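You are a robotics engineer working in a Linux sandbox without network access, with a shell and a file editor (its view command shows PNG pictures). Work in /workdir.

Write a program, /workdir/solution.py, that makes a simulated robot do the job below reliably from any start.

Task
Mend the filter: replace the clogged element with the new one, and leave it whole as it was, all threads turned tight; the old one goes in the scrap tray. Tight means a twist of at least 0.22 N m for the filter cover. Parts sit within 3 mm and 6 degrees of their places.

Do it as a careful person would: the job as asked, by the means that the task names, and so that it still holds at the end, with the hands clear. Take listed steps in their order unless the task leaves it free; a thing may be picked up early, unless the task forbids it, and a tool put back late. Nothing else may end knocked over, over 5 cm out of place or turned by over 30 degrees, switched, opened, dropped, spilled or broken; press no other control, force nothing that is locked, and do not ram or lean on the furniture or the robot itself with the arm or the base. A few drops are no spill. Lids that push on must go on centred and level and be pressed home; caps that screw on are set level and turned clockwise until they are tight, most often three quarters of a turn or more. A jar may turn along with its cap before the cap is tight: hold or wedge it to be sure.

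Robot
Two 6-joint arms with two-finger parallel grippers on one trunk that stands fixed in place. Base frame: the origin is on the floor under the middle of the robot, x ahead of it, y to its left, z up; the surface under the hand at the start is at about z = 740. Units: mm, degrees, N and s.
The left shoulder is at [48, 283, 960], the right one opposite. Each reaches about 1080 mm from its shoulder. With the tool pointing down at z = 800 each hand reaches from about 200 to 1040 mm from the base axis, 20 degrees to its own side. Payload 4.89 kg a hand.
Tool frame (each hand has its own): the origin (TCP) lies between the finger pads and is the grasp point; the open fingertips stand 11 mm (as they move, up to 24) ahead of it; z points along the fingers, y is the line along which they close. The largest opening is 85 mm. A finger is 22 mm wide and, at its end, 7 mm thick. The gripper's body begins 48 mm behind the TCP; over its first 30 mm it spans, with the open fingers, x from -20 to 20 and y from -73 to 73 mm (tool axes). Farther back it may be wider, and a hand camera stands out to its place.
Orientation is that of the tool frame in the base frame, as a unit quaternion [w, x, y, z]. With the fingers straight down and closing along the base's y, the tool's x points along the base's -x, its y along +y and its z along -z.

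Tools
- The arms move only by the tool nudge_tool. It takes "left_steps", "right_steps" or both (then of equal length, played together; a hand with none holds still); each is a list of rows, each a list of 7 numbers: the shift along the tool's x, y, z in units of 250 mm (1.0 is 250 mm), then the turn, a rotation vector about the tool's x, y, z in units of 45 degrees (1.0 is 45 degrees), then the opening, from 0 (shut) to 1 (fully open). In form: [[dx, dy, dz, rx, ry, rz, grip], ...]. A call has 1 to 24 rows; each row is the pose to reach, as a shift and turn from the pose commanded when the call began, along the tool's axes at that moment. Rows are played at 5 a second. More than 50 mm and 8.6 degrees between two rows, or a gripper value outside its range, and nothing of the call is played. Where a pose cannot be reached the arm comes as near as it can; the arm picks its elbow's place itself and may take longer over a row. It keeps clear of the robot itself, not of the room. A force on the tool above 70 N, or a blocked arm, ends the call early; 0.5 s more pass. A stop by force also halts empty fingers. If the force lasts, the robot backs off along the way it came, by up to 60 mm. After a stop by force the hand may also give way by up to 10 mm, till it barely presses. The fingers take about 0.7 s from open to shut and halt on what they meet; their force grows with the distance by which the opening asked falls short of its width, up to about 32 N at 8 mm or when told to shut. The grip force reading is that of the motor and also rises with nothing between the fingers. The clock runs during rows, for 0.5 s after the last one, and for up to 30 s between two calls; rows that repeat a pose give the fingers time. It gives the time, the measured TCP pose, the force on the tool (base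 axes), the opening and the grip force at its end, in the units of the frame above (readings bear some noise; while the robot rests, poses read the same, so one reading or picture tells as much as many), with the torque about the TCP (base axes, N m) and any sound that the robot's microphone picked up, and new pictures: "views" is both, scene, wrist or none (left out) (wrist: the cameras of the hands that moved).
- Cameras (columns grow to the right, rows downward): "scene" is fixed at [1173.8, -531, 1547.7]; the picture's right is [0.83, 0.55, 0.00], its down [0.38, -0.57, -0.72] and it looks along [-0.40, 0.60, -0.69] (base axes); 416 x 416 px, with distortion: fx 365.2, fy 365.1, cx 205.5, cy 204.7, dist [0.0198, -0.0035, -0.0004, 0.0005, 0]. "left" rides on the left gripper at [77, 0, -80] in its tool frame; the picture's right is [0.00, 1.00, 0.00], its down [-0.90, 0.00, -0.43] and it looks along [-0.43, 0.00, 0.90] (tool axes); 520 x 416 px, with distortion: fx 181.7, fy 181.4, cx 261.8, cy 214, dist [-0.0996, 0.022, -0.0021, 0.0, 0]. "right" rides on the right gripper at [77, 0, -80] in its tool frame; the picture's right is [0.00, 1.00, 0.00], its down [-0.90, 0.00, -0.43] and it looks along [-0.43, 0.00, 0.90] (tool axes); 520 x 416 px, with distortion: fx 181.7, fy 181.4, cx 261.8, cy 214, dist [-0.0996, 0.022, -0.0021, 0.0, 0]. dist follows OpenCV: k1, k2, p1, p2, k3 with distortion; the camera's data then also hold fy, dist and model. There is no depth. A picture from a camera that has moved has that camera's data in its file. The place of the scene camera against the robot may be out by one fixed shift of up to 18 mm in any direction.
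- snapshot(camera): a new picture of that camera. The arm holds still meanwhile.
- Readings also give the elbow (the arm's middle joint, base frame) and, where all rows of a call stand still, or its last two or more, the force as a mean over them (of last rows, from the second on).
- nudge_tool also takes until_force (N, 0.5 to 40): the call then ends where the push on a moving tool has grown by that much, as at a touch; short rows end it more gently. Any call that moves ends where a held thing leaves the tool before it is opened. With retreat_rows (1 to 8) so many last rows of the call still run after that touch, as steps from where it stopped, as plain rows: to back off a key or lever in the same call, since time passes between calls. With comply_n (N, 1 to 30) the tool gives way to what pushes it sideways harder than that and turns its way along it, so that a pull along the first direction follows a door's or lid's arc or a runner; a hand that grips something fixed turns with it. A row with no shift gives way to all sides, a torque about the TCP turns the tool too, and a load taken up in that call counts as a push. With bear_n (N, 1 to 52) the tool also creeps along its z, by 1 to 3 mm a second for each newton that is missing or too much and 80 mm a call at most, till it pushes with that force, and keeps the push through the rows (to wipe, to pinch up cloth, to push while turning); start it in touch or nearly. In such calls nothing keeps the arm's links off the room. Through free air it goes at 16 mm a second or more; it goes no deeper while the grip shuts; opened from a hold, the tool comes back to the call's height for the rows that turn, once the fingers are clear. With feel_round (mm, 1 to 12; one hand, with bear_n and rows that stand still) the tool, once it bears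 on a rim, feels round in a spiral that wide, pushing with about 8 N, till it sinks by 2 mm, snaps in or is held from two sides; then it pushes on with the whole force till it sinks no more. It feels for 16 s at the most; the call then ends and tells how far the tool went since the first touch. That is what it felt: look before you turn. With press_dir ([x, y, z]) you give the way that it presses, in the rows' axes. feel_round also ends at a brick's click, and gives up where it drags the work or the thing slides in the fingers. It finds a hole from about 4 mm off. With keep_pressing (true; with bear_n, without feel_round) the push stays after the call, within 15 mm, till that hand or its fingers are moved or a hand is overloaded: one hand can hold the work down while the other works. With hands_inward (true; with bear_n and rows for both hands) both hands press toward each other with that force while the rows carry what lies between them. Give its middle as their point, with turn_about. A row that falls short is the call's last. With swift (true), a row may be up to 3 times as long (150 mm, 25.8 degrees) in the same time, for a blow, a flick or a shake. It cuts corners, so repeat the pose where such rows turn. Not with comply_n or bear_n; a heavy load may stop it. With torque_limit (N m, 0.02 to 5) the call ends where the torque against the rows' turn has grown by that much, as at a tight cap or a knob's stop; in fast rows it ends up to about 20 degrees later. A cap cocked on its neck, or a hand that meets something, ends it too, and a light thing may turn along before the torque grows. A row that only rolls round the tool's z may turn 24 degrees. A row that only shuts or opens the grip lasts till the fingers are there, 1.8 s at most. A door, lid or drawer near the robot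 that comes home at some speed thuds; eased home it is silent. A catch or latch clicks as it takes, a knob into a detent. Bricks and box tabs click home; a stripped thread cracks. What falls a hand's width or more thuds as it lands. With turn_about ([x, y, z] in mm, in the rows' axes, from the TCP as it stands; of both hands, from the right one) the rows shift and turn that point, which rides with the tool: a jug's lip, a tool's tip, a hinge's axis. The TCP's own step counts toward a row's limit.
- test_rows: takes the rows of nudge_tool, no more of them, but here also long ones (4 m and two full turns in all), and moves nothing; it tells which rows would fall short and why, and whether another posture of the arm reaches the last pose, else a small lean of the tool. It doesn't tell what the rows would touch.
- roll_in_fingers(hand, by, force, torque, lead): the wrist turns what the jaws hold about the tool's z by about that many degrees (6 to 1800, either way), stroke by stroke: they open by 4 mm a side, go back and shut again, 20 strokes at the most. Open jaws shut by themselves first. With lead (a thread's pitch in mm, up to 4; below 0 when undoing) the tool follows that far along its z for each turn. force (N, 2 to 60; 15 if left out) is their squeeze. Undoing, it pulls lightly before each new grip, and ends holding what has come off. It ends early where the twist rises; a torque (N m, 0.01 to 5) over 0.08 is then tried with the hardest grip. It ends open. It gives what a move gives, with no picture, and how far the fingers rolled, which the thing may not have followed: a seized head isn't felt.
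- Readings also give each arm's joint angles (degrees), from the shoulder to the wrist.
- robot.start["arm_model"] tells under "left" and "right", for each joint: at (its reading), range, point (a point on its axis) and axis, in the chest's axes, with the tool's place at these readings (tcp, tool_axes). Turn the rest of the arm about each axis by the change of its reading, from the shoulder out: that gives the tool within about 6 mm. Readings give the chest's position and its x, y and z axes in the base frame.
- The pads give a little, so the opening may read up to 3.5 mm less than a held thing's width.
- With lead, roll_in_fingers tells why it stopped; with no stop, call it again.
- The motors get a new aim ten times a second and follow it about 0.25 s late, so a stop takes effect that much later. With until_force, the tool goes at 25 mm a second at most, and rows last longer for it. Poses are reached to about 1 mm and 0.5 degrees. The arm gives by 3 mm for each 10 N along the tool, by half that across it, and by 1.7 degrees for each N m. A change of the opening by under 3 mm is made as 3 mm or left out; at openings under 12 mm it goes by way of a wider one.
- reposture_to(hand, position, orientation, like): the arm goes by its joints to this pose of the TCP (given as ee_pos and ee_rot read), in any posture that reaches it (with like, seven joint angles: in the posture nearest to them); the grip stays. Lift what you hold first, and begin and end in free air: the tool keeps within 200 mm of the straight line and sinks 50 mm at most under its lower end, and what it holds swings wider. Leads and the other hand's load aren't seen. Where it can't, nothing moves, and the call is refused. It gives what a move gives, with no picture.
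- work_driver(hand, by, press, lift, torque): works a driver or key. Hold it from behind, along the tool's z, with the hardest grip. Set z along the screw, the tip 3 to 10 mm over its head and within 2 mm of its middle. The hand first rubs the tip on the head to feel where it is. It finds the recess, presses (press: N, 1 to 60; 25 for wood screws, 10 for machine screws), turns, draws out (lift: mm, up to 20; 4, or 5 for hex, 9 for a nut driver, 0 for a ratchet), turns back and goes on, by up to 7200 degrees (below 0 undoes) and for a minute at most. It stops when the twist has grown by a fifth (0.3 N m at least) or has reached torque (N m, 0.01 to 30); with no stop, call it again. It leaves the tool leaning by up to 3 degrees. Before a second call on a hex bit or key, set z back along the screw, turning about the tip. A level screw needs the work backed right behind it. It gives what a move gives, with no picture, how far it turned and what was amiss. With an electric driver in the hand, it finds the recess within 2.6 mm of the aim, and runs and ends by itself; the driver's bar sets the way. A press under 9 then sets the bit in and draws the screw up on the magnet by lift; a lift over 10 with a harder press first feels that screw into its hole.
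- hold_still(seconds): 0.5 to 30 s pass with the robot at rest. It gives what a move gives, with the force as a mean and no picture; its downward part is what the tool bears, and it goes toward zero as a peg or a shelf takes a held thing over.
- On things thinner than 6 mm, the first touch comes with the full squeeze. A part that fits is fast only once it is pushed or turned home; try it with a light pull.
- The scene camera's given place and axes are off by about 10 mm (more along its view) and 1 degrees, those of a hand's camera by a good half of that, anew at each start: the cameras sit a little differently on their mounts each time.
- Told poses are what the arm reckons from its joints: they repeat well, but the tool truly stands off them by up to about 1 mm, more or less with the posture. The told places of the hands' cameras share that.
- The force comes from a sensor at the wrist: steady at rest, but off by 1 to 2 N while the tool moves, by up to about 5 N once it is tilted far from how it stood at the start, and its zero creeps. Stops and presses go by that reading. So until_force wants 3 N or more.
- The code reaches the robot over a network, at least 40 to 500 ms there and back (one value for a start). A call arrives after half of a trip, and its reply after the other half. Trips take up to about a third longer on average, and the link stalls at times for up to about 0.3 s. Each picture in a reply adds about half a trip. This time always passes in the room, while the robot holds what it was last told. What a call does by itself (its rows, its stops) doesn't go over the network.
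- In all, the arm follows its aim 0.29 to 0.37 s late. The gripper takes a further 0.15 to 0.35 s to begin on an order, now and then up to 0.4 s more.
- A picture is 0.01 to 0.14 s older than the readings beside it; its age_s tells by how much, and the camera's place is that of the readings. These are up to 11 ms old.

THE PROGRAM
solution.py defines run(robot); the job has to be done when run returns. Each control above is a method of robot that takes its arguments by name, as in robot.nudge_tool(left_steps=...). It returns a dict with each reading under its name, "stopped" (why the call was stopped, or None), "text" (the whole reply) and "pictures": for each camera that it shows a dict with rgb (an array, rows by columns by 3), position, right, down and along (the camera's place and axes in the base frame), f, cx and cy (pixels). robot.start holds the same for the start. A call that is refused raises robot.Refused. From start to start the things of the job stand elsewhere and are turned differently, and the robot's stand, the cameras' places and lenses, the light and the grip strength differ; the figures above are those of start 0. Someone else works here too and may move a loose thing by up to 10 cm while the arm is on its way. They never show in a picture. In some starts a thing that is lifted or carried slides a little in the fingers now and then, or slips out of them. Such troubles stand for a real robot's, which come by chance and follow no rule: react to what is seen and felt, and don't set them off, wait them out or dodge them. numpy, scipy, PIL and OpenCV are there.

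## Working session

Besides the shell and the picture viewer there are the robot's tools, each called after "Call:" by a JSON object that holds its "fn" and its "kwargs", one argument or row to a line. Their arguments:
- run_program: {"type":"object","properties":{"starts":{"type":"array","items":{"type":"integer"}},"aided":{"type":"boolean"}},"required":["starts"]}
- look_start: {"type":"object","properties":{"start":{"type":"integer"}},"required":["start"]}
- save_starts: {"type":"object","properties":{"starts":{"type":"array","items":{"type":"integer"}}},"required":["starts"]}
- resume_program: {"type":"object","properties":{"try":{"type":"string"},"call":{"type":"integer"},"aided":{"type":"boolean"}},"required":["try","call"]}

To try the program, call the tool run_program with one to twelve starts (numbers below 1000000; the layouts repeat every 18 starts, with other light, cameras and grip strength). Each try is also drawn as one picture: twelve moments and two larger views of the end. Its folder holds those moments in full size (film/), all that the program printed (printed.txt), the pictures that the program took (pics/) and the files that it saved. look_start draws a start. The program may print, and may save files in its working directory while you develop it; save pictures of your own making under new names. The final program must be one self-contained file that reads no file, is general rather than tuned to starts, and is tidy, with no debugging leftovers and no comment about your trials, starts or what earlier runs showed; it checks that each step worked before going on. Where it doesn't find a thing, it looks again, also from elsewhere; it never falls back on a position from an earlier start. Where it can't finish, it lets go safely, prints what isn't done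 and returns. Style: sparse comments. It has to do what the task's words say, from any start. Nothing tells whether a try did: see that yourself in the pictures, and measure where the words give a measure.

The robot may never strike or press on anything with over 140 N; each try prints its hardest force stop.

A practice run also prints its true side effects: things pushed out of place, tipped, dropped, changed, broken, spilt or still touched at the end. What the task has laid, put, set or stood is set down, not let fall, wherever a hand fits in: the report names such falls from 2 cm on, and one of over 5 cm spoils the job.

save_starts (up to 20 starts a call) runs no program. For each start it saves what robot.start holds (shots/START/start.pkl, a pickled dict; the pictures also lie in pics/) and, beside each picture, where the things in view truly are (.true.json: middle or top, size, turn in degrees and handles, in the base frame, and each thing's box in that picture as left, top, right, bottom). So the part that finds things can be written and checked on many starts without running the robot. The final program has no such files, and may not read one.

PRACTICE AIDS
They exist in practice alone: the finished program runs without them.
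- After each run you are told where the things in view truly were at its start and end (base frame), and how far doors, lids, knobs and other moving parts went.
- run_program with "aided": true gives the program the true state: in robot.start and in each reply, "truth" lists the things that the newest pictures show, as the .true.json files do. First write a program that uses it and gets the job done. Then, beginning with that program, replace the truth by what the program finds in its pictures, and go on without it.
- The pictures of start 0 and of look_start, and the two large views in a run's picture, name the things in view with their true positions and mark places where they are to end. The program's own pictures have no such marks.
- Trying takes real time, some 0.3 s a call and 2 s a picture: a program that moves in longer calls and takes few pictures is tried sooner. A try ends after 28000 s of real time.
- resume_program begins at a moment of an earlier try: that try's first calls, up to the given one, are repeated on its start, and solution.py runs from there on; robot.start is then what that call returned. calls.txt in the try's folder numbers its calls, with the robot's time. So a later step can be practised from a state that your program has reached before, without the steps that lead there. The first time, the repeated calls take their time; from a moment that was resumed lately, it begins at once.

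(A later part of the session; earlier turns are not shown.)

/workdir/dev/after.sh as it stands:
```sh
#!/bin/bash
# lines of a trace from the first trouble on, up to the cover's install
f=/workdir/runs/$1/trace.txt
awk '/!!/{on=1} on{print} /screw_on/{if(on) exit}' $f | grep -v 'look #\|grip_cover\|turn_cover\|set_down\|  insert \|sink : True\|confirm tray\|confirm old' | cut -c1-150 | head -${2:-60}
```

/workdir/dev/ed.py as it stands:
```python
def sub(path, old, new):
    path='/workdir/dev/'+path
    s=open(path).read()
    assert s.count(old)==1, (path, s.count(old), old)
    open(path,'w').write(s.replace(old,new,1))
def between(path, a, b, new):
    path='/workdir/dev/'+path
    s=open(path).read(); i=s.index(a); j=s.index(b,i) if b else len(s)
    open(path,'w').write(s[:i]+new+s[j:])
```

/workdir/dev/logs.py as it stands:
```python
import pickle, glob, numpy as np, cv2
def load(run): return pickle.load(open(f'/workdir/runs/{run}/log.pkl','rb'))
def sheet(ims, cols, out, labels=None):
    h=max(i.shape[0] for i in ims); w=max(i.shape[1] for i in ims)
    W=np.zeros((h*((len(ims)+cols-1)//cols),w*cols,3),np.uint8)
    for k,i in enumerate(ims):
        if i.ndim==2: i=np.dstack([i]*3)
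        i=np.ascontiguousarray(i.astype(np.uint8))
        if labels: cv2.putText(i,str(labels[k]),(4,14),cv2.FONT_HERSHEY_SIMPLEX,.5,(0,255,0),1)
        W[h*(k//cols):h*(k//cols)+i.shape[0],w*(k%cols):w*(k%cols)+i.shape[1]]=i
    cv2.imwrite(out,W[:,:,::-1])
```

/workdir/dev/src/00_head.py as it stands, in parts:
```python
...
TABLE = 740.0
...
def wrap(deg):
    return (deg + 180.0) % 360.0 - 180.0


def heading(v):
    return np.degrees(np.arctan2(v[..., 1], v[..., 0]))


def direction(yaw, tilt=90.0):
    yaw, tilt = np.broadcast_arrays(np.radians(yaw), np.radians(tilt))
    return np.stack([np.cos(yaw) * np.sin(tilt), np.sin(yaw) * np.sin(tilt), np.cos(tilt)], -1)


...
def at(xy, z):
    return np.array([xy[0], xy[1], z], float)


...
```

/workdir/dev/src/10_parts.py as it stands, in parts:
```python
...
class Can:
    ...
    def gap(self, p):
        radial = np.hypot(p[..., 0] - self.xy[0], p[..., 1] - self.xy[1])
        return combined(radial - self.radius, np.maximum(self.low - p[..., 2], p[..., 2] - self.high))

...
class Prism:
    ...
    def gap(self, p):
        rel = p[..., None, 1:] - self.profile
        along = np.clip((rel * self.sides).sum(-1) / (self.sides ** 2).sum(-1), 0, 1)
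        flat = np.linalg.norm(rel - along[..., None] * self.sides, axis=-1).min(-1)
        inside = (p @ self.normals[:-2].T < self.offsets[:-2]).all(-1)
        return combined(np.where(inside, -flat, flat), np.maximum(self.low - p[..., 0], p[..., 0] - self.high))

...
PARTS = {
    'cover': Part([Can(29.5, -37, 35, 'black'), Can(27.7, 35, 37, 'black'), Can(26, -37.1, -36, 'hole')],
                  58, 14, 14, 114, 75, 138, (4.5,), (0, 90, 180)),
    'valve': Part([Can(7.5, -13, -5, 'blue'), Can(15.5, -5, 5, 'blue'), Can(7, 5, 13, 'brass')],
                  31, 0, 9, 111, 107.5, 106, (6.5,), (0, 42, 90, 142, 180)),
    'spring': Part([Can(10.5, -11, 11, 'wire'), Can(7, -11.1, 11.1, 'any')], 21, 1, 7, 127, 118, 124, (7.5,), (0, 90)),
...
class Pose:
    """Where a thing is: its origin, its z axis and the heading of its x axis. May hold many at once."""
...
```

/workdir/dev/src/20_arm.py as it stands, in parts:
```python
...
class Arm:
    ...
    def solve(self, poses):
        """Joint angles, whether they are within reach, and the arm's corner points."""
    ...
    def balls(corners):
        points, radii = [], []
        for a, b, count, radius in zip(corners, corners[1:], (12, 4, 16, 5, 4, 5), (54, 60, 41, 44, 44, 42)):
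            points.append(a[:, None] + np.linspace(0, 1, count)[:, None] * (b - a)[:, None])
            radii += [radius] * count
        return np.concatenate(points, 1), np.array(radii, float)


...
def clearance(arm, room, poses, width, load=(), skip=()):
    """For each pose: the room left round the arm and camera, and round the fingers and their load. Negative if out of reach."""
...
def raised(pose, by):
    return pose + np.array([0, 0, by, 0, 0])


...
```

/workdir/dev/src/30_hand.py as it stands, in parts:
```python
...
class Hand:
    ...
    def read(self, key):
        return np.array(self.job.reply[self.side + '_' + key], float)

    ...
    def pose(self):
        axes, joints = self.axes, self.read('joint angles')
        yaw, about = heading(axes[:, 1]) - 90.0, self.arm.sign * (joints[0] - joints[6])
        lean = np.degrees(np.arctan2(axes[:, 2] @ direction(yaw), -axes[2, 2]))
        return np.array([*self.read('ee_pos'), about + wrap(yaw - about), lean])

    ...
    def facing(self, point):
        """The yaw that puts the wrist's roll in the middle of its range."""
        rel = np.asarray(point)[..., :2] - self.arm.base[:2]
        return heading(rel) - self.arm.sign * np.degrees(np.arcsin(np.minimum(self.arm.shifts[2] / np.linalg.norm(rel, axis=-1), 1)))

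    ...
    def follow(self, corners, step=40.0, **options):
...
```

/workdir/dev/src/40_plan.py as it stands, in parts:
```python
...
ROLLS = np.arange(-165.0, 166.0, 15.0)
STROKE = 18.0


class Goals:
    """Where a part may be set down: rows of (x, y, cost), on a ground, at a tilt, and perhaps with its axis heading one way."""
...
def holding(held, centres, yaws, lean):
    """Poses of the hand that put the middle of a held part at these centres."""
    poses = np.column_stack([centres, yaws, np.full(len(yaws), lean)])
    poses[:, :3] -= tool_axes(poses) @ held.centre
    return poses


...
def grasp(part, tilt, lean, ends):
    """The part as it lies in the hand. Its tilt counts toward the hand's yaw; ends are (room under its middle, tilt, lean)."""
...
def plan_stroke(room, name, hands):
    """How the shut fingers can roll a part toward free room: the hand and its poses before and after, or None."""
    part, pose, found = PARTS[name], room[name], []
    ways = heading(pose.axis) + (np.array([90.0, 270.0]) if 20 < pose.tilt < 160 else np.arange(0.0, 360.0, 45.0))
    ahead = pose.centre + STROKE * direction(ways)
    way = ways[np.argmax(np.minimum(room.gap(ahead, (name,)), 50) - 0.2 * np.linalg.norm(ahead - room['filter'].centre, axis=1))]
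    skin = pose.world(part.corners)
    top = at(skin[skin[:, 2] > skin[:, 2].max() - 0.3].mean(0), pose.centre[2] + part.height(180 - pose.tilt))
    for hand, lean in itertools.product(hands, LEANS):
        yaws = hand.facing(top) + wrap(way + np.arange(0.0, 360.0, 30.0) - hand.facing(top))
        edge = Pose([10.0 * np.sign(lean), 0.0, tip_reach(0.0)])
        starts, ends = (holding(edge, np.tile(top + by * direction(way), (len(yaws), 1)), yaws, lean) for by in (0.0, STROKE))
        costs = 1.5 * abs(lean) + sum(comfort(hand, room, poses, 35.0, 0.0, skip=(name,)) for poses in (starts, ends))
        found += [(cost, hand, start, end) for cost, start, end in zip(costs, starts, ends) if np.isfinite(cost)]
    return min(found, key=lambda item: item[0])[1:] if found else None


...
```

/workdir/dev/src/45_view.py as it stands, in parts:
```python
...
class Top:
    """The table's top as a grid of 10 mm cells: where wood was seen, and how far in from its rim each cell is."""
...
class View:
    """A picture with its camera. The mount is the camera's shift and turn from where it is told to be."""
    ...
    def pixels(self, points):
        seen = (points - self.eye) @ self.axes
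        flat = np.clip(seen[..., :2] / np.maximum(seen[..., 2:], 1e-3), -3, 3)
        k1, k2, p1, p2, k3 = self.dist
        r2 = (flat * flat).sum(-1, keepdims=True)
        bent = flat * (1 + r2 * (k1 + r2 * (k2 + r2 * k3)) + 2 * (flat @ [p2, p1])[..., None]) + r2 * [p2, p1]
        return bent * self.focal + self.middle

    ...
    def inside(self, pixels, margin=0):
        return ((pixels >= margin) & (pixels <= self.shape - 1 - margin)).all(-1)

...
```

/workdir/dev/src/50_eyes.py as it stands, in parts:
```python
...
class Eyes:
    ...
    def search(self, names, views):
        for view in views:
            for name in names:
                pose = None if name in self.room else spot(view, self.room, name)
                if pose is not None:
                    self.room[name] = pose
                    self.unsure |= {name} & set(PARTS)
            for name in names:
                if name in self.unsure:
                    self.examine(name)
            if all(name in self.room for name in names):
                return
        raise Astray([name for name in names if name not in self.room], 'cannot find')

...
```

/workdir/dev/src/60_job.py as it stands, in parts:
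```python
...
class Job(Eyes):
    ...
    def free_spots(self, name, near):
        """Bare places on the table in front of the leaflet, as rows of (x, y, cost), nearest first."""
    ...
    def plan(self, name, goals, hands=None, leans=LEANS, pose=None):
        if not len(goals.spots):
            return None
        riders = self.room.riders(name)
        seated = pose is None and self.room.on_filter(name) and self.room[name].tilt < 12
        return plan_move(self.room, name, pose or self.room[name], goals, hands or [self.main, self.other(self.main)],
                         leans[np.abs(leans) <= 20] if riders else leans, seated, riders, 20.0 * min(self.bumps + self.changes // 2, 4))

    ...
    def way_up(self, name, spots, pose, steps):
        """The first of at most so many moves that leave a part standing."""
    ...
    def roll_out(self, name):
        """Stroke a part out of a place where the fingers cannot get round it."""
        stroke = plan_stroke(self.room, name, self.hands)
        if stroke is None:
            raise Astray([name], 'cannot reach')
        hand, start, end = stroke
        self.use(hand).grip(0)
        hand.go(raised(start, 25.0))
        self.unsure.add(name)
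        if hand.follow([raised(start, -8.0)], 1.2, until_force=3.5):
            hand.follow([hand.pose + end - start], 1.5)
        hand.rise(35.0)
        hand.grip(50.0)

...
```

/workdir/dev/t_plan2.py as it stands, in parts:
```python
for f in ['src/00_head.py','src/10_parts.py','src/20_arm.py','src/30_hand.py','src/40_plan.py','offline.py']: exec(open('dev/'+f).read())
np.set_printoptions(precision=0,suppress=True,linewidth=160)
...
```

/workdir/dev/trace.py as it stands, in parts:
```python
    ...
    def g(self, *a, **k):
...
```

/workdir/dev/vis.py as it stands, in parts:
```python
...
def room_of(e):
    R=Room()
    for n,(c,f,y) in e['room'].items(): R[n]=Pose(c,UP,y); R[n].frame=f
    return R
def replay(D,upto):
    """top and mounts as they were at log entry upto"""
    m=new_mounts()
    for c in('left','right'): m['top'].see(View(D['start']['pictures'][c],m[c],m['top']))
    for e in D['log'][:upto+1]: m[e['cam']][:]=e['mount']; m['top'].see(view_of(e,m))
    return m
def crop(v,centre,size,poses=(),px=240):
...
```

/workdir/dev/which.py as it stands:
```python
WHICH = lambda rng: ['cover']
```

```bash
cd /workdir/dev && python - <<'EOF'
from ed import *
sub('src/50_eyes.py', "                if name in self.unsure:\n", "                if name in self.unsure and name in self.room:\n")
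EOF
cd ..; dev/after.sh 024_start9 70; dev/after.sh 024_start7 50 | grep -A3 -B3 'Changed  .779'
```

```text
  596   !! Dropped  [828.4 -48.5 955.1  14.7   0.2]
  596 recover 
  596   let_go 
  602 search ['cover']
  602   spot cover: [ 994.5 -297.5  769.5] t90 h116 off [ 1.5 -2.5 -0.5] true t90 0.93 0.84
  602   examine cover
  622     cover: [ 993.5 -294.6  769.5] t90 h116 off [ 0.5  0.4 -0.5] true t90
  622 check 
  635     confirm valve: valve: [818.9 -40.  851.9] t0 off [-0.1  0.   0.9] true t0 q 0.95 0.40 rider 0.52
  635 check 
  646 install cover
  646   bring_near cover
  646     roll_out cover
  682 examine cover
  702   cover: [ 996.7 -293.3  769.5] t90 h116 off [-0.3  0.7 -0.5] true t90
  702 install cover
  702   bring_near cover
  702     roll_out cover
  737 examine cover
  757   cover: [ 997.6 -293.7  769.5] t90 h116 off [-0.4  0.3  0.5] true t89
  757 install cover
  757   bring_near cover
  757     roll_out cover
  791 examine cover
  811   cover: [ 997.6 -293.6  769.5] t90 h116 off [-0.4  0.4  0.5] true t89
  811 install cover
  811   bring_near cover
  811     roll_out cover
  846 examine cover
  866   cover: [ 997.7 -294.4  769.5] t90 h116 off [-0.3  0.6  0.5] true t89
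  866 install cover
  866   bring_near cover
  866     roll_out cover
  900 examine cover
  920   cover: [ 997.3 -295.1  769.5] t90 h-64 off [ 0.3 -0.1 -0.5] true t90
  920 install cover
  920   bring_near cover
  920     roll_out cover
  955 examine cover
  975   cover: [ 995.9 -295.9  769.5] t90 h116 off [-0.1  0.1  0.5] true t90
  975 install cover
  975   bring_near cover
  975     roll_out cover
 1010 examine cover
 1030   cover: [ 962.4 -313.1  769.5] t90 h117 off [ 0.4 -0.1 -0.5] true t90
 1030 install cover
 1030   bring_near cover
 1030     take cover right pick [ 958.1 -304.5  774.1  -63.5   30. ] place [ 939.8 -314.5  786.7  -91.6  -60. ] tilt 0.0 cost 322
 1043         confirm cover: cover: [ 962.6 -314.1  769.5] t90 h116 off [ 0.6 -1.1 -0.5] true t90 q 0.97 1.02
 1053         note_grip cover: held [-6.3 -0.5  8.5] pitch 60.3 w 59.5 true [-5.5 -0.3  7.5] t90
 1068 examine cover
 1086   cover: [ 940.4 -311.4  777.1] t0 off [0.4 0.6 0.1] true t0
 1086 install cover
 1086   take cover right pick [ 940.4 -311.4  796.4   13.3    0. ] place [819.9 -39.9 873.4  17.5   0. ] tilt 0.0 cost 3
 1094       confirm cover: cover: [ 940.5 -312.   777.1] t0 off [0.5 0.  0.1] true t0 q 0.85 0.97
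 1102       note_grip cover: held [ 0.  -0.5 19.3] pitch 0.0 w 58.8 true [-0.2 -1.2 19.4] t0
 1111       check_grip : held [ 0.  -0.5 19.3] pitch 0.0 w 58.8 true [-0.6 -0.4 20.2] t1
 1136   screw_on 
  575   bring_near cover
  575     take cover left pick [779.  198.5 786.6  52.8 -60. ] place [783.5 202.7 774.1  45.   30. ] tilt 90 cost 241
  585         confirm cover: cover: [779.1 188.2 777. ] t180 off [1.1 0.2 0. ] true t180 q 0.91 0.88
  585       !! Changed  [779.2 199.2 847.7  52.8 -60. ]
  585 install cover
```

```bash
cd /workdir/dev && python - <<'EOF'
from ed import *
sub('src/40_plan.py', "STROKE = 18.0\n", "")
sub('src/40_plan.py', "ahead = pose.centre + STROKE * direction(ways)", "ahead = pose.centre + 18.0 * direction(ways)")
sub('src/40_plan.py', "holding(edge, np.tile(top + by * direction(way), (len(yaws), 1)), yaws, lean) for by in (0.0, STROKE))",
    "holding(edge, np.tile(top + by * part.radius * direction(way), (len(yaws), 1)), yaws, lean) for by in (-0.25, 1.2))")
sub('src/60_job.py', """        if hand.follow([raised(start, -8.0)], 1.2, until_force=3.5):
            hand.follow([hand.pose + end - start], 1.5)
""", """        hand.follow([raised(start, -8.0)], 1.2, until_force=3.5)
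        hand.follow([hand.pose + end - start], 2.0, until_force=20)
""")
EOF
cd ..; dev/build.sh dev/trace.py dev/stress.py dev/which.py
```

```text
(no output)
```

Call:
{"fn": "run_program", "kwargs": {
  "starts": [9,10,12,13,14,15],
  "aided": true
}}

```text
start 9: the program ran to its end; ended at 823 s after 362 calls; force stops 0; side effects: none; picture: runs/026_start9/film.png
truly, at the start (base frame, mm): new element middle [804.0, 163.0, 780.0], turned 162.0 degrees; filter cover middle [820.0, -40.0, 848.0], turned 90.0 degrees; scrap tray top [810.0, -290.0, 744.0], turned 92.0 degrees; leaflet middle [567.0, -87.0, 873.0], turned 80.0 degrees; wipes carton middle [480.0, 430.0, 795.0], turned 84.0 degrees; scrap tray middle [810.0, -290.0, 756.0], turned 92.0 degrees
truly, at the end (base frame, mm): new element middle [820.0, -40.0, 806.0], turned 146.0 degrees; bypass valve middle [819.0, -40.0, 851.0], turned 89.0 degrees; hold-down spring middle [819.0, -40.0, 867.0], turned 90.0 degrees; filter cover middle [1129.0, -112.0, 770.0], turned -58.0 degrees; clogged element middle [810.0, -287.0, 784.0], turned 90.0 degrees; scrap tray top [810.0, -290.0, 744.0], turned 92.0 degrees; wipes carton middle [480.0, 430.0, 795.0], turned 84.0 degrees
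{'cover': 692.3304688589078}
Not done (cannot reach the cover). Not in place: the cover.
pics 51 cpu 39 [' Dropped  [843.2 -67.7 960.4  12.7   0.1]', ' Astray cannot reach the cover [ 810.4 -287.   879.5 -119.9 ']

start 10: the program ran to its end; ended at 1871 s after 753 calls; force stops 0; side effects: none; picture: runs/026_start10/film.png
truly, at the start (base frame, mm): new element middle [998.0, 264.0, 780.0], turned 110.0 degrees; filter cover middle [820.0, 60.0, 848.0], turned 90.0 degrees; scrap tray top [810.0, -190.0, 744.0], turned 92.0 degrees; leaflet middle [582.0, 72.0, 873.0], turned 101.0 degrees; scrap tray middle [810.0, -190.0, 756.0], turned 92.0 degrees; wipes carton middle [480.0, 530.0, 795.0], turned 84.0 degrees
truly, at the end (base frame, mm): new element middle [820.0, 60.0, 806.0], turned 97.0 degrees; bypass valve middle [819.0, 60.0, 851.0], turned 85.0 degrees; hold-down spring middle [819.0, 59.0, 867.0], turned 71.0 degrees; filter cover middle [1032.0, 404.0, 770.0], turned -31.0 degrees; clogged element middle [810.0, -191.0, 784.0], turned 89.0 degrees; scrap tray top [810.0, -190.0, 744.0], turned 92.0 degrees; wipes carton middle [480.0, 530.0, 795.0], turned 84.0 degrees
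{'cover': 645.591713106065}
Not done (cannot move the cover). Not in place: the cover.
pics 114 cpu 195 [' Dropped  [828.4  73.6 964.2 -11.6   0.1]', ' NoWay no free way for the left hand [1041.7  336.6  862.5 -', ' Astray cannot move the cover [1009.7  387.8  846.5 -142.8  ']

start 12: the program ran to its end; ended at 820 s after 439 calls; force stops 0; side effects: none; picture: runs/026_start12/film.png
truly, at the start (base frame, mm): new element middle [736.0, 169.0, 780.0], turned -80.0 degrees; filter cover middle [770.0, 10.0, 848.0], turned 90.0 degrees; scrap tray top [760.0, -240.0, 744.0], turned 92.0 degrees; leaflet middle [504.0, 68.0, 873.0], turned 80.0 degrees; scrap tray middle [760.0, -240.0, 756.0], turned 92.0 degrees
truly, at the end (base frame, mm): filter cover middle [770.0, 10.0, 848.0], turned -40.0 degrees; clogged element middle [757.0, -240.0, 784.0], turned 95.0 degrees; scrap tray top [760.0, -240.0, 744.0], turned 92.0 degrees
{'cover': 287.2083790759342}
pics 54 cpu 32 [' Dropped  [860.6 159.4 841.5  -8.6  -0.1]']

start 13: the program ran to its end; ended at 743 s after 386 calls; force stops 0; side effects: none; picture: runs/026_start13/film.png
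truly, at the start (base frame, mm): new element middle [904.0, 234.0, 780.0], turned -88.0 degrees; filter cover middle [870.0, 60.0, 848.0], turned 90.0 degrees; scrap tray top [860.0, -190.0, 744.0], turned 92.0 degrees; wipes carton middle [530.0, 530.0, 795.0], turned 84.0 degrees; leaflet middle [602.0, 60.0, 873.0], turned 89.0 degrees
truly, at the end (base frame, mm): filter cover middle [870.0, 60.0, 848.0], turned 94.0 degrees; clogged element middle [856.0, -189.0, 784.0], turned 90.0 degrees; scrap tray top [860.0, -190.0, 744.0], turned 92.0 degrees; wipes carton middle [530.0, 530.0, 795.0], turned 84.0 degrees
{'cover': 697.0297935939319}
pics 42 cpu 24 []

start 14: the program ran to its end; ended at 1795 s after 650 calls; force stops 0; side effects: none; picture: runs/026_start14/film.png
truly, at the start (base frame, mm): new element middle [934.0, 174.0, 780.0], turned 160.0 degrees; filter cover middle [870.0, 60.0, 848.0], turned 90.0 degrees; scrap tray top [860.0, -190.0, 744.0], turned 92.0 degrees; wipes carton middle [530.0, 530.0, 795.0], turned 84.0 degrees; leaflet middle [612.0, 113.0, 873.0], turned 74.0 degrees; scrap tray middle [860.0, -190.0, 756.0], turned 92.0 degrees
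truly, at the end (base frame, mm): new element middle [870.0, 60.0, 806.0], turned 152.0 degrees; bypass valve middle [869.0, 61.0, 851.0], turned 91.0 degrees; hold-down spring middle [869.0, 61.0, 867.0], turned 91.0 degrees; filter cover middle [746.0, 401.0, 769.0], turned 11.0 degrees; clogged element middle [859.0, -190.0, 784.0], turned 91.0 degrees; scrap tray top [860.0, -190.0, 744.0], turned 92.0 degrees; wipes carton middle [530.0, 542.0, 795.0], turned 87.0 degrees
{'cover': 129.46249243919598}
Not done (cannot move the cover). Not in place: the cover.
pics 113 cpu 485 [' Dropped  [846.9 120.4 944.3 -15.7   0. ]', ' Astray cannot move the cover [745.4 401.  829.2  99.8  -0.1']

start 15: the program ran to its end; ended at 1085 s after 582 calls; force stops 0; side effects: none; picture: runs/026_start15/film.png
truly, at the start (base frame, mm): new element middle [906.0, -54.0, 780.0], turned 119.0 degrees; filter cover middle [770.0, -40.0, 848.0], turned 90.0 degrees; scrap tray top [760.0, -290.0, 744.0], turned 92.0 degrees; leaflet middle [502.0, -91.0, 873.0], turned 103.0 degrees; wipes carton middle [430.0, 430.0, 795.0], turned 84.0 degrees
truly, at the end (base frame, mm): filter cover middle [770.0, -40.0, 848.0], turned 129.0 degrees; clogged element middle [759.0, -283.0, 763.0], turned 101.0 degrees; scrap tray top [760.0, -290.0, 744.0], turned 92.0 degrees; wipes carton middle [430.0, 430.0, 795.0], turned 84.0 degrees
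{'cover': 518.9735063005719}
pics 83 cpu 48 [' Dropped  [ 758.8 -247.   873.6    2.7   -0.3]', ' Dropped  [853.  -63.1 881.1  12.5   0.1]', ' Dropped  [770.   37.8 929.6  28.7  -0.1]']
```

```bash
cd /workdir; for s in 9 10 14; do echo "== $s"; grep -n 'FORCED' runs/026_start$s/trace.txt; awk '/!!/{on=1} on{print}' runs/026_start$s/trace.txt | grep 'cover:\|take\|roll_out\|!!' | grep -v 'confirm\|note_grip' | cut -c1-140 | head -34; done
```

```text
== 9
121:  719   FORCED DROP cover [843.2 -67.7 960.4  12.7   0.1]
  719   !! Dropped  [843.2 -67.7 960.4  12.7   0.1]
  736   spot cover: [1127.8 -112.4  769.5] t90 h32 off [-1.2 -0.4 -0.5] true t90 0.92 0.31
  752     spot cover: [1129.  -111.2  769.5] t90 h30 off [-0.   0.8 -0.5] true t90 0.93 1.07
  752     spot cover: [1129.  -111.   769.5] t90 h32 off [-0.   1.  -0.5] true t90 0.92 1.11
  766     cover: [1129.1 -111.3  769.5] t90 h32 off [ 0.1  0.7 -0.5] true t90
  805     roll_out cover
  805       !! Astray cannot reach the cover [ 810.4 -287.   879.5 -119.9   -0.2]
== 10
121:  640   FORCED DROP cover [828.4  73.6 964.2 -11.6   0.1]
  640   !! Dropped  [828.4  73.6 964.2 -11.6   0.1]
  645   spot cover: [1046.   409.9  769.5] t90 h54 off [ 1.   1.9 -0.5] true t90 0.92 0.76
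  656     spot cover: [1046.3  408.8  769.5] t90 h-124 off [ 1.3  0.8 -0.5] true t90 0.92 1.11
  656     spot cover: [1044.5  406.9  769.5] t90 h-125 off [-0.5 -1.1 -0.5] true t90 0.97 1.07
  686     cover: [1044.8  406.5  769.5] t90 h-124 off [-0.2 -1.5 -0.5] true t90
  734     roll_out cover
  800   spot cover: [1064.2  394.9  769.5] t90 h-125 off [ 1.2  0.9 -0.5] true t90 0.93 1.11
  800   spot cover: [1063.1  393.5  769.5] t90 h56 off [ 0.1 -0.5 -0.5] true t90 0.98 1.05
  833   cover: [1062.9  393.2  769.5] t90 h-124 off [-0.1 -0.8 -0.5] true t90
  833     roll_out cover
  888   spot cover: [1067.3  391.1  769.5] t90 h-125 off [ 1.3  0.1 -0.5] true t90 0.92 1.09
  888   spot cover: [1065.7  390.6  769.5] t90 h-128 off [-0.3 -0.4 -0.5] true t90 0.90 1.13
  926   cover: [1065.4  390.   769.5] t90 h-124 off [-0.6 -1.  -0.5] true t90
  926     roll_out cover
  986   spot cover: [1044.5  404.   769.5] t90 h-124 off [ 0.5  0.  -0.5] true t90 0.91 1.10
  986   spot cover: [1047.4  404.3  769.5] t90 h56 off [ 3.4  0.3 -0.5] true t90 0.93 1.11
 1020   cover: [1045.   402.8  769.5] t90 h-124 off [ 1.  -1.2 -0.5] true t90
 1020     roll_out cover
 1073   spot cover: [1093.2  373.6  769.5] t90 h-120 off [ 1.2 -0.4 -0.5] true t90 0.92 1.09
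 1073   spot cover: [1092.1  372.7  769.5] t90 h-122 off [ 0.1 -1.3 -0.5] true t90 0.96 1.03
 1115   cover: [1093.4  373.4  769.5] t90 h59 off [ 1.4 -0.6 -0.5] true t90
 1115     roll_out cover
 1126       !! NoWay no free way for the left hand [1041.7  336.6  862.5 -145.3  -45. ]
 1175     roll_out cover
 1242   spot cover: [1078.3  380.   769.5] t90 h-122 off [ 0.3 -2.   0.5] true t89 0.91 1.11
 1242   spot cover: [1079.2  381.6  769.5] t90 h-122 off [ 1.2 -0.4  0.5] true t89 0.90 1.09
 1282   cover: [1078.2  380.9  769.5] t90 h59 off [ 0.2 -1.1  0.5] true t89
 1282     roll_out cover
 1341   spot cover: [1065.3  389.5  769.5] t90 h-123 off [0.3 0.5 0.5] true t90 0.90 1.11
 1341   spot cover: [1065.4  389.9  769.5] t90 h-122 off [0.4 0.9 0.5] true t90 0.91 1.11
 1377   cover: [1065.1  388.7  769.5] t90 h59 off [ 0.1 -0.3  0.5] true t90
 1377     roll_out cover
 1435   spot cover: [1051.8  396.6  769.5] t90 h-121 off [-0.2 -0.4 -0.5] true t90 0.90 1.09
 1435   spot cover: [1052.   396.6  769.5] t90 h-124 off [ 0.  -0.4 -0.5] true t90 0.91 1.12
== 14
49:  254     FORCED DROP cover [846.9 120.4 944.3 -15.7   0. ]
  254     !! Dropped  [846.9 120.4 944.3 -15.7   0. ]
  312   spot cover: [590.3 378.5 769.5] t90 h-79 off [-0.7 -1.5  0.5] true t89 0.96 0.51
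  322     spot cover: [591.1 377.6 769.5] t90 h101 off [ 0.1 -2.4  0.5] true t89 0.95 0.96
  322     spot cover: [590.  378.9 769.5] t90 h99 off [-1.  -1.1  0.5] true t89 0.97 1.06
  345     cover: [590.7 379.4 769.5] t90 h100 off [-0.3 -0.6  0.5] true t89
  345   take valve left pick [870.5  60.2 871.1 -15.2   0. ] place [840.5 240.2 773.1  -3.3   0. ] tilt 0.0 cost 94
  403   take old element right pick [868.1  59.9 848.2   7.5  10. ] place [ 857.2 -185.   826.3    7.1   10. ] tilt 0.0 cost 97
  474   take new element left pick [934.5 174.8 820.8  -7.2   0. ] place [870.5  60.2 846.8 -15.2   0. ] tilt 0.0 cost 15
  572   take valve left pick [840.2 239.4 773.1  -3.4   0. ] place [870.4  60.6 871.1 -15.2   0. ] tilt 0.0 cost 2
  642     roll_out cover
  715   spot cover: [608.4 380.7 769.5] t90 h100 off [ 0.4 -2.3  0.5] true t90 0.96 1.00
  715   spot cover: [609.4 382.5 769.5] t90 h101 off [ 1.4 -0.5  0.5] true t90 0.99 1.06
  738   cover: [608.6 382.2 769.5] t90 h100 off [ 0.6 -0.8  0.5] true t90
  738     roll_out cover
  807   spot cover: [606.  381.5 769.5] t90 h99 off [ 0.  -0.5  0.5] true t89 0.98 1.04
  807   spot cover: [606.5 380.4 769.5] t90 h-81 off [ 0.5 -1.6  0.5] true t89 0.95 1.09
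  831   cover: [606.6 381.6 769.5] t90 h100 off [ 0.6 -0.4  0.5] true t89
  831     roll_out cover
  894   spot cover: [608.6 381.4 769.5] t90 h101 off [-0.4 -0.6  0.5] true t90 0.99 1.04
  894   spot cover: [607.7 382.6 769.5] t90 h100 off [-1.3  0.6  0.5] true t90 0.94 1.08
  917   cover: [608.9 382.  769.5] t90 h100 off [-0.1  0.   0.5] true t90
  917     roll_out cover
  980   spot cover: [621.6 383.3 769.5] t90 h99 off [-0.4 -0.7  0.5] true t90 0.98 1.05
  980   spot cover: [622.6 384.4 769.5] t90 h100 off [0.6 0.4 0.5] true t90 0.92 1.08
 1002   cover: [622.  384.  769.5] t90 h100 off [ 0.  -0.   0.5] true t90
 1002     roll_out cover
 1064   spot cover: [623.6 383.5 769.5] t90 h100 off [-0.4 -1.5 -0.5] true t90 0.94 1.09
 1064   spot cover: [623.8 383.9 769.5] t90 h-80 off [-0.2 -1.1 -0.5] true t90 0.96 1.05
 1087   cover: [623.8 384.8 769.5] t90 h100 off [-0.2 -0.2 -0.5] true t90
 1087     roll_out cover
 1148   spot cover: [638.6 382.3 769.5] t90 h100 off [ 0.6 -2.7  0.5] true t89 0.93 1.09
 1148   spot cover: [638.5 384.6 769.5] t90 h101 off [ 0.5 -0.4  0.5] true t89 0.98 1.05
 1173   cover: [638.3 384.4 769.5] t90 h100 off [ 0.3 -0.6  0.5] true t89
 1173     roll_out cover
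```

```bash
cd /workdir && grep -l 'Dropped' runs/0{17,18,19,20,22,23,24,26}_*/trace.txt 2>/dev/null | while read f; do awk -v f=$f '/FORCED DROP/{skip=1} /take /{last=$0} /!! Dropped/{ if(!skip){ split(last,a,"take "); print f, substr(a[2],1,60), "|", $0 } skip=0 }' $f; done | sed 's/  */ /g; s#runs/##; s#/trace.txt##' | cut -c1-190
```

```text
019_start10 new element left pick [730.8 210.2 820.8 -6.4 0. ] place | 412 !! Dropped [774.7 124.9 915.9 -11.4 0.1]
019_start7 new element right pick [893.7 20.4 820.2 19.7 10. ] place | 376 !! Dropped [ 925.7 -188.8 840.5 6.5 9.5]
020_start12 old element right pick [770.3 9.4 846.7 6.9 0. ] place | 279 !! Dropped [ 761.6 -234.2 864.9 3.7 0.4]
020_start12 new element left pick [736.1 168.2 820.8 -9.7 0. ] place | 486 !! Dropped [747.4 71.4 922.3 -15.7 -0. ]
020_start13 old element right pick [867.4 59.6 848.2 7.5 10. ] place | 277 !! Dropped [867.3 60.4 909.1 7.7 10. ]
022_start12 new element left pick [736.2 168. 820.8 -9.7 0. ] place | 312 !! Dropped [744.9 105.5 889.1 -13.6 0. ]
022_start13 old element right pick [867.2 59.6 848.2 7.5 10. ] place | 282 !! Dropped [ 854. -189.4 854. 6.9 9.9]
023_start4 old element right pick [769.7 60.6 846.7 10.1 0. ] place | 322 !! Dropped [769.5 60.7 894.7 10. 0.4]
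024_start10 cover left pick [820.5 59.7 873.3 -16.2 0. ] place [820.5 | 245 !! Dropped [819.8 59.6 930.9 -16. 0.2]
026_start15 old element right pick [769.7 -39.6 846.7 3.6 0. ] place | 343 !! Dropped [ 758.8 -247. 873.6 2.7 -0.3]
026_start15 new element right pick [ 888.8 -100. 820.8 12.4 0. ] | 479 !! Dropped [853. -63.1 881.1 12.5 0.1]
```

```bash
cd /workdir && cat >> dev/vis.py <<'EOF'
class FakeRobot:
    def __init__(s,start): s.start=start
def job_at(run,i):
    D=load(run); i%=len(D['log']); m=replay(D,i); e=D['log'][i]
    J=Job(FakeRobot(D['start'])); J.reply=e['reply']; J.room=room_of(e); J.top=m['top']
    J.main=min(J.hands,key=lambda h:np.linalg.norm((h.arm.base-J.room['filter'].centre)[:2]))
    return J,D
EOF
cat > /tmp/a.py <<'EOF'
exec(open('/workdir/dev/vis.py').read())
import time
J,D=job_at('026_start14',-1); R=J.room; name='cover'
R[name]=Pose([746,401,769.5],direction(101.)); pose=R[name]
print({n:(p.centre.round(),round(float(p.tilt))) for n,p in R.items()}, J.main.side)
spots=J.free_spots(name,pose.centre)[:200]
roomy = spots[R.gap(np.column_stack([spots[:, :2], np.full(len(spots), TABLE + 5)]), (name,)) > 75]
print(len(spots),len(roomy))
for sp in roomy[::max(1,len(roomy)//14)]:
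    a=[];b=[]
    for way in np.arange(0,360,45.):
        there=Pose(at(sp,TABLE+29.5),direction(way,90))
        a.append(int(J.plan(name,Goals(sp,tilt=90,headings=np.array([way]))) is not None)); b.append(int(J.way_up(name,spots,there,1) is not None))
    print(sp.round(),a,b)
for st in (0,1):
    print([t for t in D['start']['truth'] if 'carton' in t['name']]); break
EOF
time python /tmp/a.py
```

```text
{'leaflet': (array([702.,  83., 740.]), 0), 'filter': (array([870.,  60., 740.]), 0), 'tray': (array([ 860., -190.,  740.]), 0), 'old element': (array([ 859., -191.,  784.]), 0), 'new element': (array([870.,  61., 806.]), 0), 'valve': (array([870.,  61., 852.]), 0), 'spring': (array([870.,  61., 868.]), 0), 'cover': (array([746., 401., 770.]), 90)} left
200 178
[840. 390.  48.] [0, 0, 0, 0, 0, 0, 0, 0] [0, 1, 1, 0, 0, 0, 1, 1]
[900. 360.  80.] [0, 0, 0, 0, 0, 0, 0, 0] [0, 0, 1, 1, 0, 0, 1, 0]
[930. 360.  94.] [0, 0, 0, 0, 0, 0, 0, 0] [0, 0, 1, 1, 1, 1, 1, 0]
[960. 360. 109.] [0, 0, 0, 0, 0, 0, 0, 0] [0, 0, 1, 1, 1, 1, 0, 0]
[990. 420. 123.] [0, 0, 0, 0, 0, 0, 0, 0] [0, 0, 0, 1, 1, 1, 0, 0]
[1020.  390.  137.] [0, 0, 0, 0, 0, 0, 0, 0] [0, 0, 0, 1, 1, 1, 0, 0]
[1020.  270.  152.] [0, 0, 0, 0, 0, 0, 0, 0] [0, 0, 0, 1, 1, 0, 0, 0]
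[1050.  510.  162.] [0, 0, 0, 0, 0, 0, 0, 0] [0, 0, 0, 1, 1, 1, 0, 0]
[1080.  300.  175.] [0, 0, 0, 0, 0, 0, 0, 0] [0, 0, 0, 0, 1, 0, 0, 0]
[1020.  150.  186.] [0, 0, 0, 0, 0, 0, 0, 0] [0, 0, 0, 1, 0, 0, 0, 0]
[1140.  420.  197.] [0, 0, 0, 0, 0, 0, 0, 0] [0, 0, 0, 0, 0, 0, 0, 0]
[1140.  270.  208.] [0, 0, 0, 0, 0, 0, 0, 0] [0, 0, 0, 0, 0, 0, 0, 0]
[1170.  300.  218.] [0, 0, 0, 0, 0, 0, 0, 0] [0, 0, 0, 0, 0, 0, 0, 0]
[1110.  120.  230.] [0, 0, 0, 0, 0, 0, 0, 0] [0, 0, 0, 0, 0, 0, 0, 0]
[1080.   30.  250.] [0, 0, 0, 0, 0, 0, 0, 0] [0, 0, 0, 0, 0, 0, 0, 0]
[{'name': 'wipes carton', 'centre': [530.0, 530.0, 795.0], 'size': [160.0, 120.0, 110.0], 'yaw': 84.0, 'tilt': 0, 'foot_top_z': [740.0, 850.0]}]
real	0m20.687s
user	0m20.219s
sys	0m0.494s
```

View /workdir/runs/026_start14/film.png

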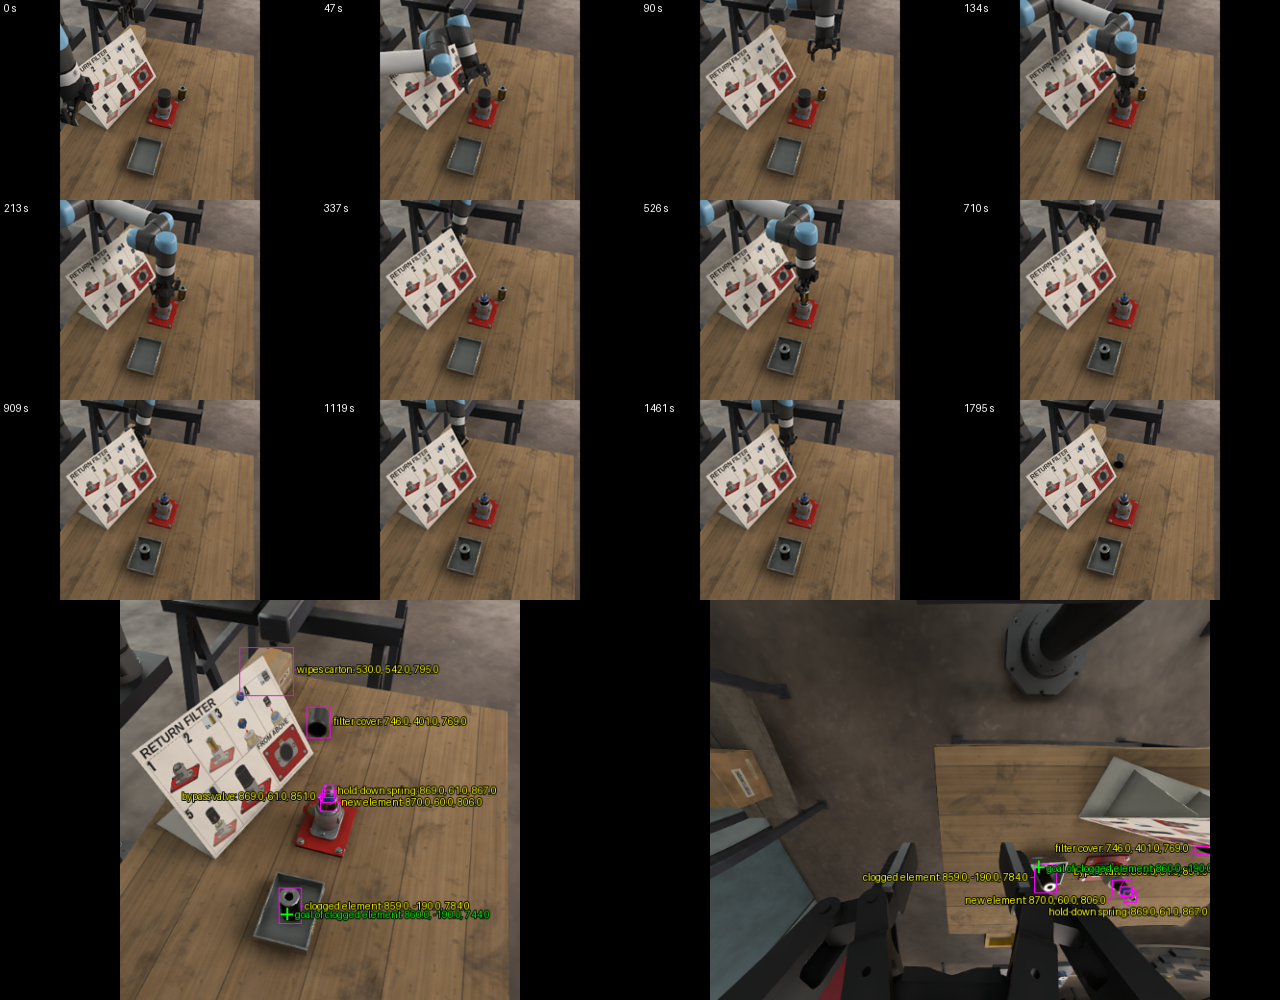

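```bash
cd /workdir && cat > /tmp/a.py <<'EOF'
exec(open('/workdir/dev/vis.py').read())
J,D=job_at('026_start14',-1); R=J.room; name='cover'; part=PARTS[name]
hand=J.main
for c in ([746,401],[590,379]):
  R[name]=pose=Pose([*c,769.5],direction(101.))
  for sign in (1,-1):
    for lean in (0,-20,20):
        tilt=sign*90
        held=grasp(part,tilt,lean,[(27.5,tilt,lean)])
        ahead=hand.facing(pose.centre); yaw=ahead+wrap(heading(sign*pose.axis)-ahead)
        p=holding(held,pose.centre[None],[yaw],lean)
        j,ok,co=hand.arm.solve(p)
        links,rad=hand.arm.balls(co); g=R.gap(links)-rad
        print(c,sign,lean,p[0],j[0].round(),ok,np.ravel(clearance(hand.arm,R,p,84,skip=(name,))),g.argmin(),g.min().round())
print(hand.arm.shifts,hand.arm.wrist,hand.arm.tool,hand.arm.upper,hand.arm.fore, hand.arm.range.T)
EOF
python /tmp/a.py
```

```text
[746, 401] 1 0 [746.   401.   774.76 101.     0.  ] [-10.  41.  90. 132.  90.  91.] [ True] [-9.24 29.  ] 36 17.0
[746, 401] 1 -20 [744.74 407.46 774.44 101.   -20.  ] [-17.  41.  93. 132.  70.  83.] [ True] [-16.19  52.56] 45 37.0
[746, 401] 1 20 [747.26 394.54 774.44 101.    20.  ] [ -2.  45.  85. 127. 110.  99.] [ True] [-16.48  16.52] 36 -16.0
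[746, 401] -1 0 [746.   401.   774.76 -79.     0.  ] [-10.  41.  90. 132.  90. -89.] [ True] [-9.24 59.22] 36 17.0
[746, 401] -1 -20 [747.26 394.54 774.44 -79.   -20.  ] [ -2.  45.  85. 127. 110. -81.] [ True] [-16.48  33.89] 36 -16.0
[746, 401] -1 20 [744.74 407.46 774.44 -79.    20.  ] [-17.  41.  93. 132.  70. -97.] [ True] [-16.19  76.39] 45 37.0
[590, 379] 1 0 [590.   379.   774.76 101.     0.  ] [-10.  27. 119. 145.  90.  91.] [ True] [-40.51 -43.51] 45 5.0
[590, 379] 1 -20 [588.74 385.46 774.44 101.   -20.  ] [-20.  27. 121. 145.  70.  80.] [ True] [-16.19 -17.28] 45 37.0
[590, 379] 1 20 [591.26 372.54 774.44 101.    20.  ] [ -1.  31. 114. 140. 110. 101.] [ True] [-62.5 -65.5] 45 -38.0
[590, 379] -1 0 [590.   379.   774.76 -79.     0.  ] [-10.  27. 119. 145.  90. -89.] [ True] [-9.24 21.11] 45 5.0
[590, 379] -1 -20 [591.26 372.54 774.44 -79.   -20.  ] [ -1.  31. 114. 140. 110. -79.] [ True] [-38.25 -10.26] 45 -38.0
[590, 379] -1 20 [588.74 385.46 774.44 -79.    20.  ] [ -20.   27.  121.  145.   70. -100.] [ True] [-16.19  38.18] 45 37.0
(np.float64(137.95164), np.float64(6.967339999999995), np.float64(133.96387000000001)) 99.98763 241.99060000000014 424.9854309287989 391.974740457991 [[-170.  -95.    2.  -66. -170. -175.]
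 [ 170.  112.  164.  273.  170.  175.]]
```

```bash
cd /workdir && cat > /tmp/a.py <<'EOF'
exec(open('/workdir/dev/vis.py').read())
ims=[];lab=[]
runs=['023_start%d'%i for i in range(6)]+['022_start%d'%i for i in (12,13,16,17,18,21,22,25)]+['024_start%d'%i for i in (6,7,8,9,10,11)]
for run in runs:
    D=load(run); T={t['name']:t for t in D['start']['truth']}
    c=np.array(T['filter cover']['centre'])+[-340,470,-53]
    v=View(D['start']['pictures']['left'],np.zeros(6),Top())
    u=v.pixels(c+[0,0,55]); 
    k=int(u[0]),int(u[1]); 
    ims.append(crop(v,c,170,px=200)); lab.append(run[9:])
    print(run,u.round(),v.tones[k[1]-4:k[1]+5,k[0]-4:k[0]+5].mean((0,1)) if v.inside(u,5) else None)
sheet(ims,7,'/tmp/a.png',lab)
EOF
python /tmp/a.py
```

```text
023_start0 [391. 185.] [ 0.06 -0.17  0.06]
023_start1 [387. 132.] [ 0.05 -0.15  0.01]
023_start2 [393. 135.] [ 0.04 -0.18 -0.01]
023_start3 [377. 129.] [ 0.08 -0.17  0.  ]
023_start4 [466.  49.] [ 0.06 -0.19 -0.04]
023_start5 [486.  87.] [ 0.07 -0.18 -0.05]
022_start12 [414.  85.] [ 0.07 -0.15  0.01]
022_start13 [347. 111.] [ 0.07 -0.17 -0.02]
022_start16 [414.  90.] [ 0.07 -0.17 -0.03]
022_start17 [347. 117.] [ 0.07 -0.18 -0.  ]
022_start18 [417. 171.] [ 0.07 -0.16 -0.01]
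022_start21 [418. 181.] [ 0.07 -0.15  0.05]
022_start22 [411.  77.] [ 0.06 -0.13 -0.01]
022_start25 [375.  91.] [ 0.06 -0.19 -0.09]
024_start6 [400. 138.] [ 0.06 -0.17  0.02]
024_start7 [422. 140.] [ 0.07 -0.15 -0.02]
024_start8 [446.  51.] [ 0.07 -0.2  -0.05]
024_start9 [363. 103.] [ 0.06 -0.18 -0.04]
024_start10 [448.  45.] [ 0.05 -0.12  0.  ]
024_start11 [417. 146.] [ 0.06 -0.14  0.03]
```

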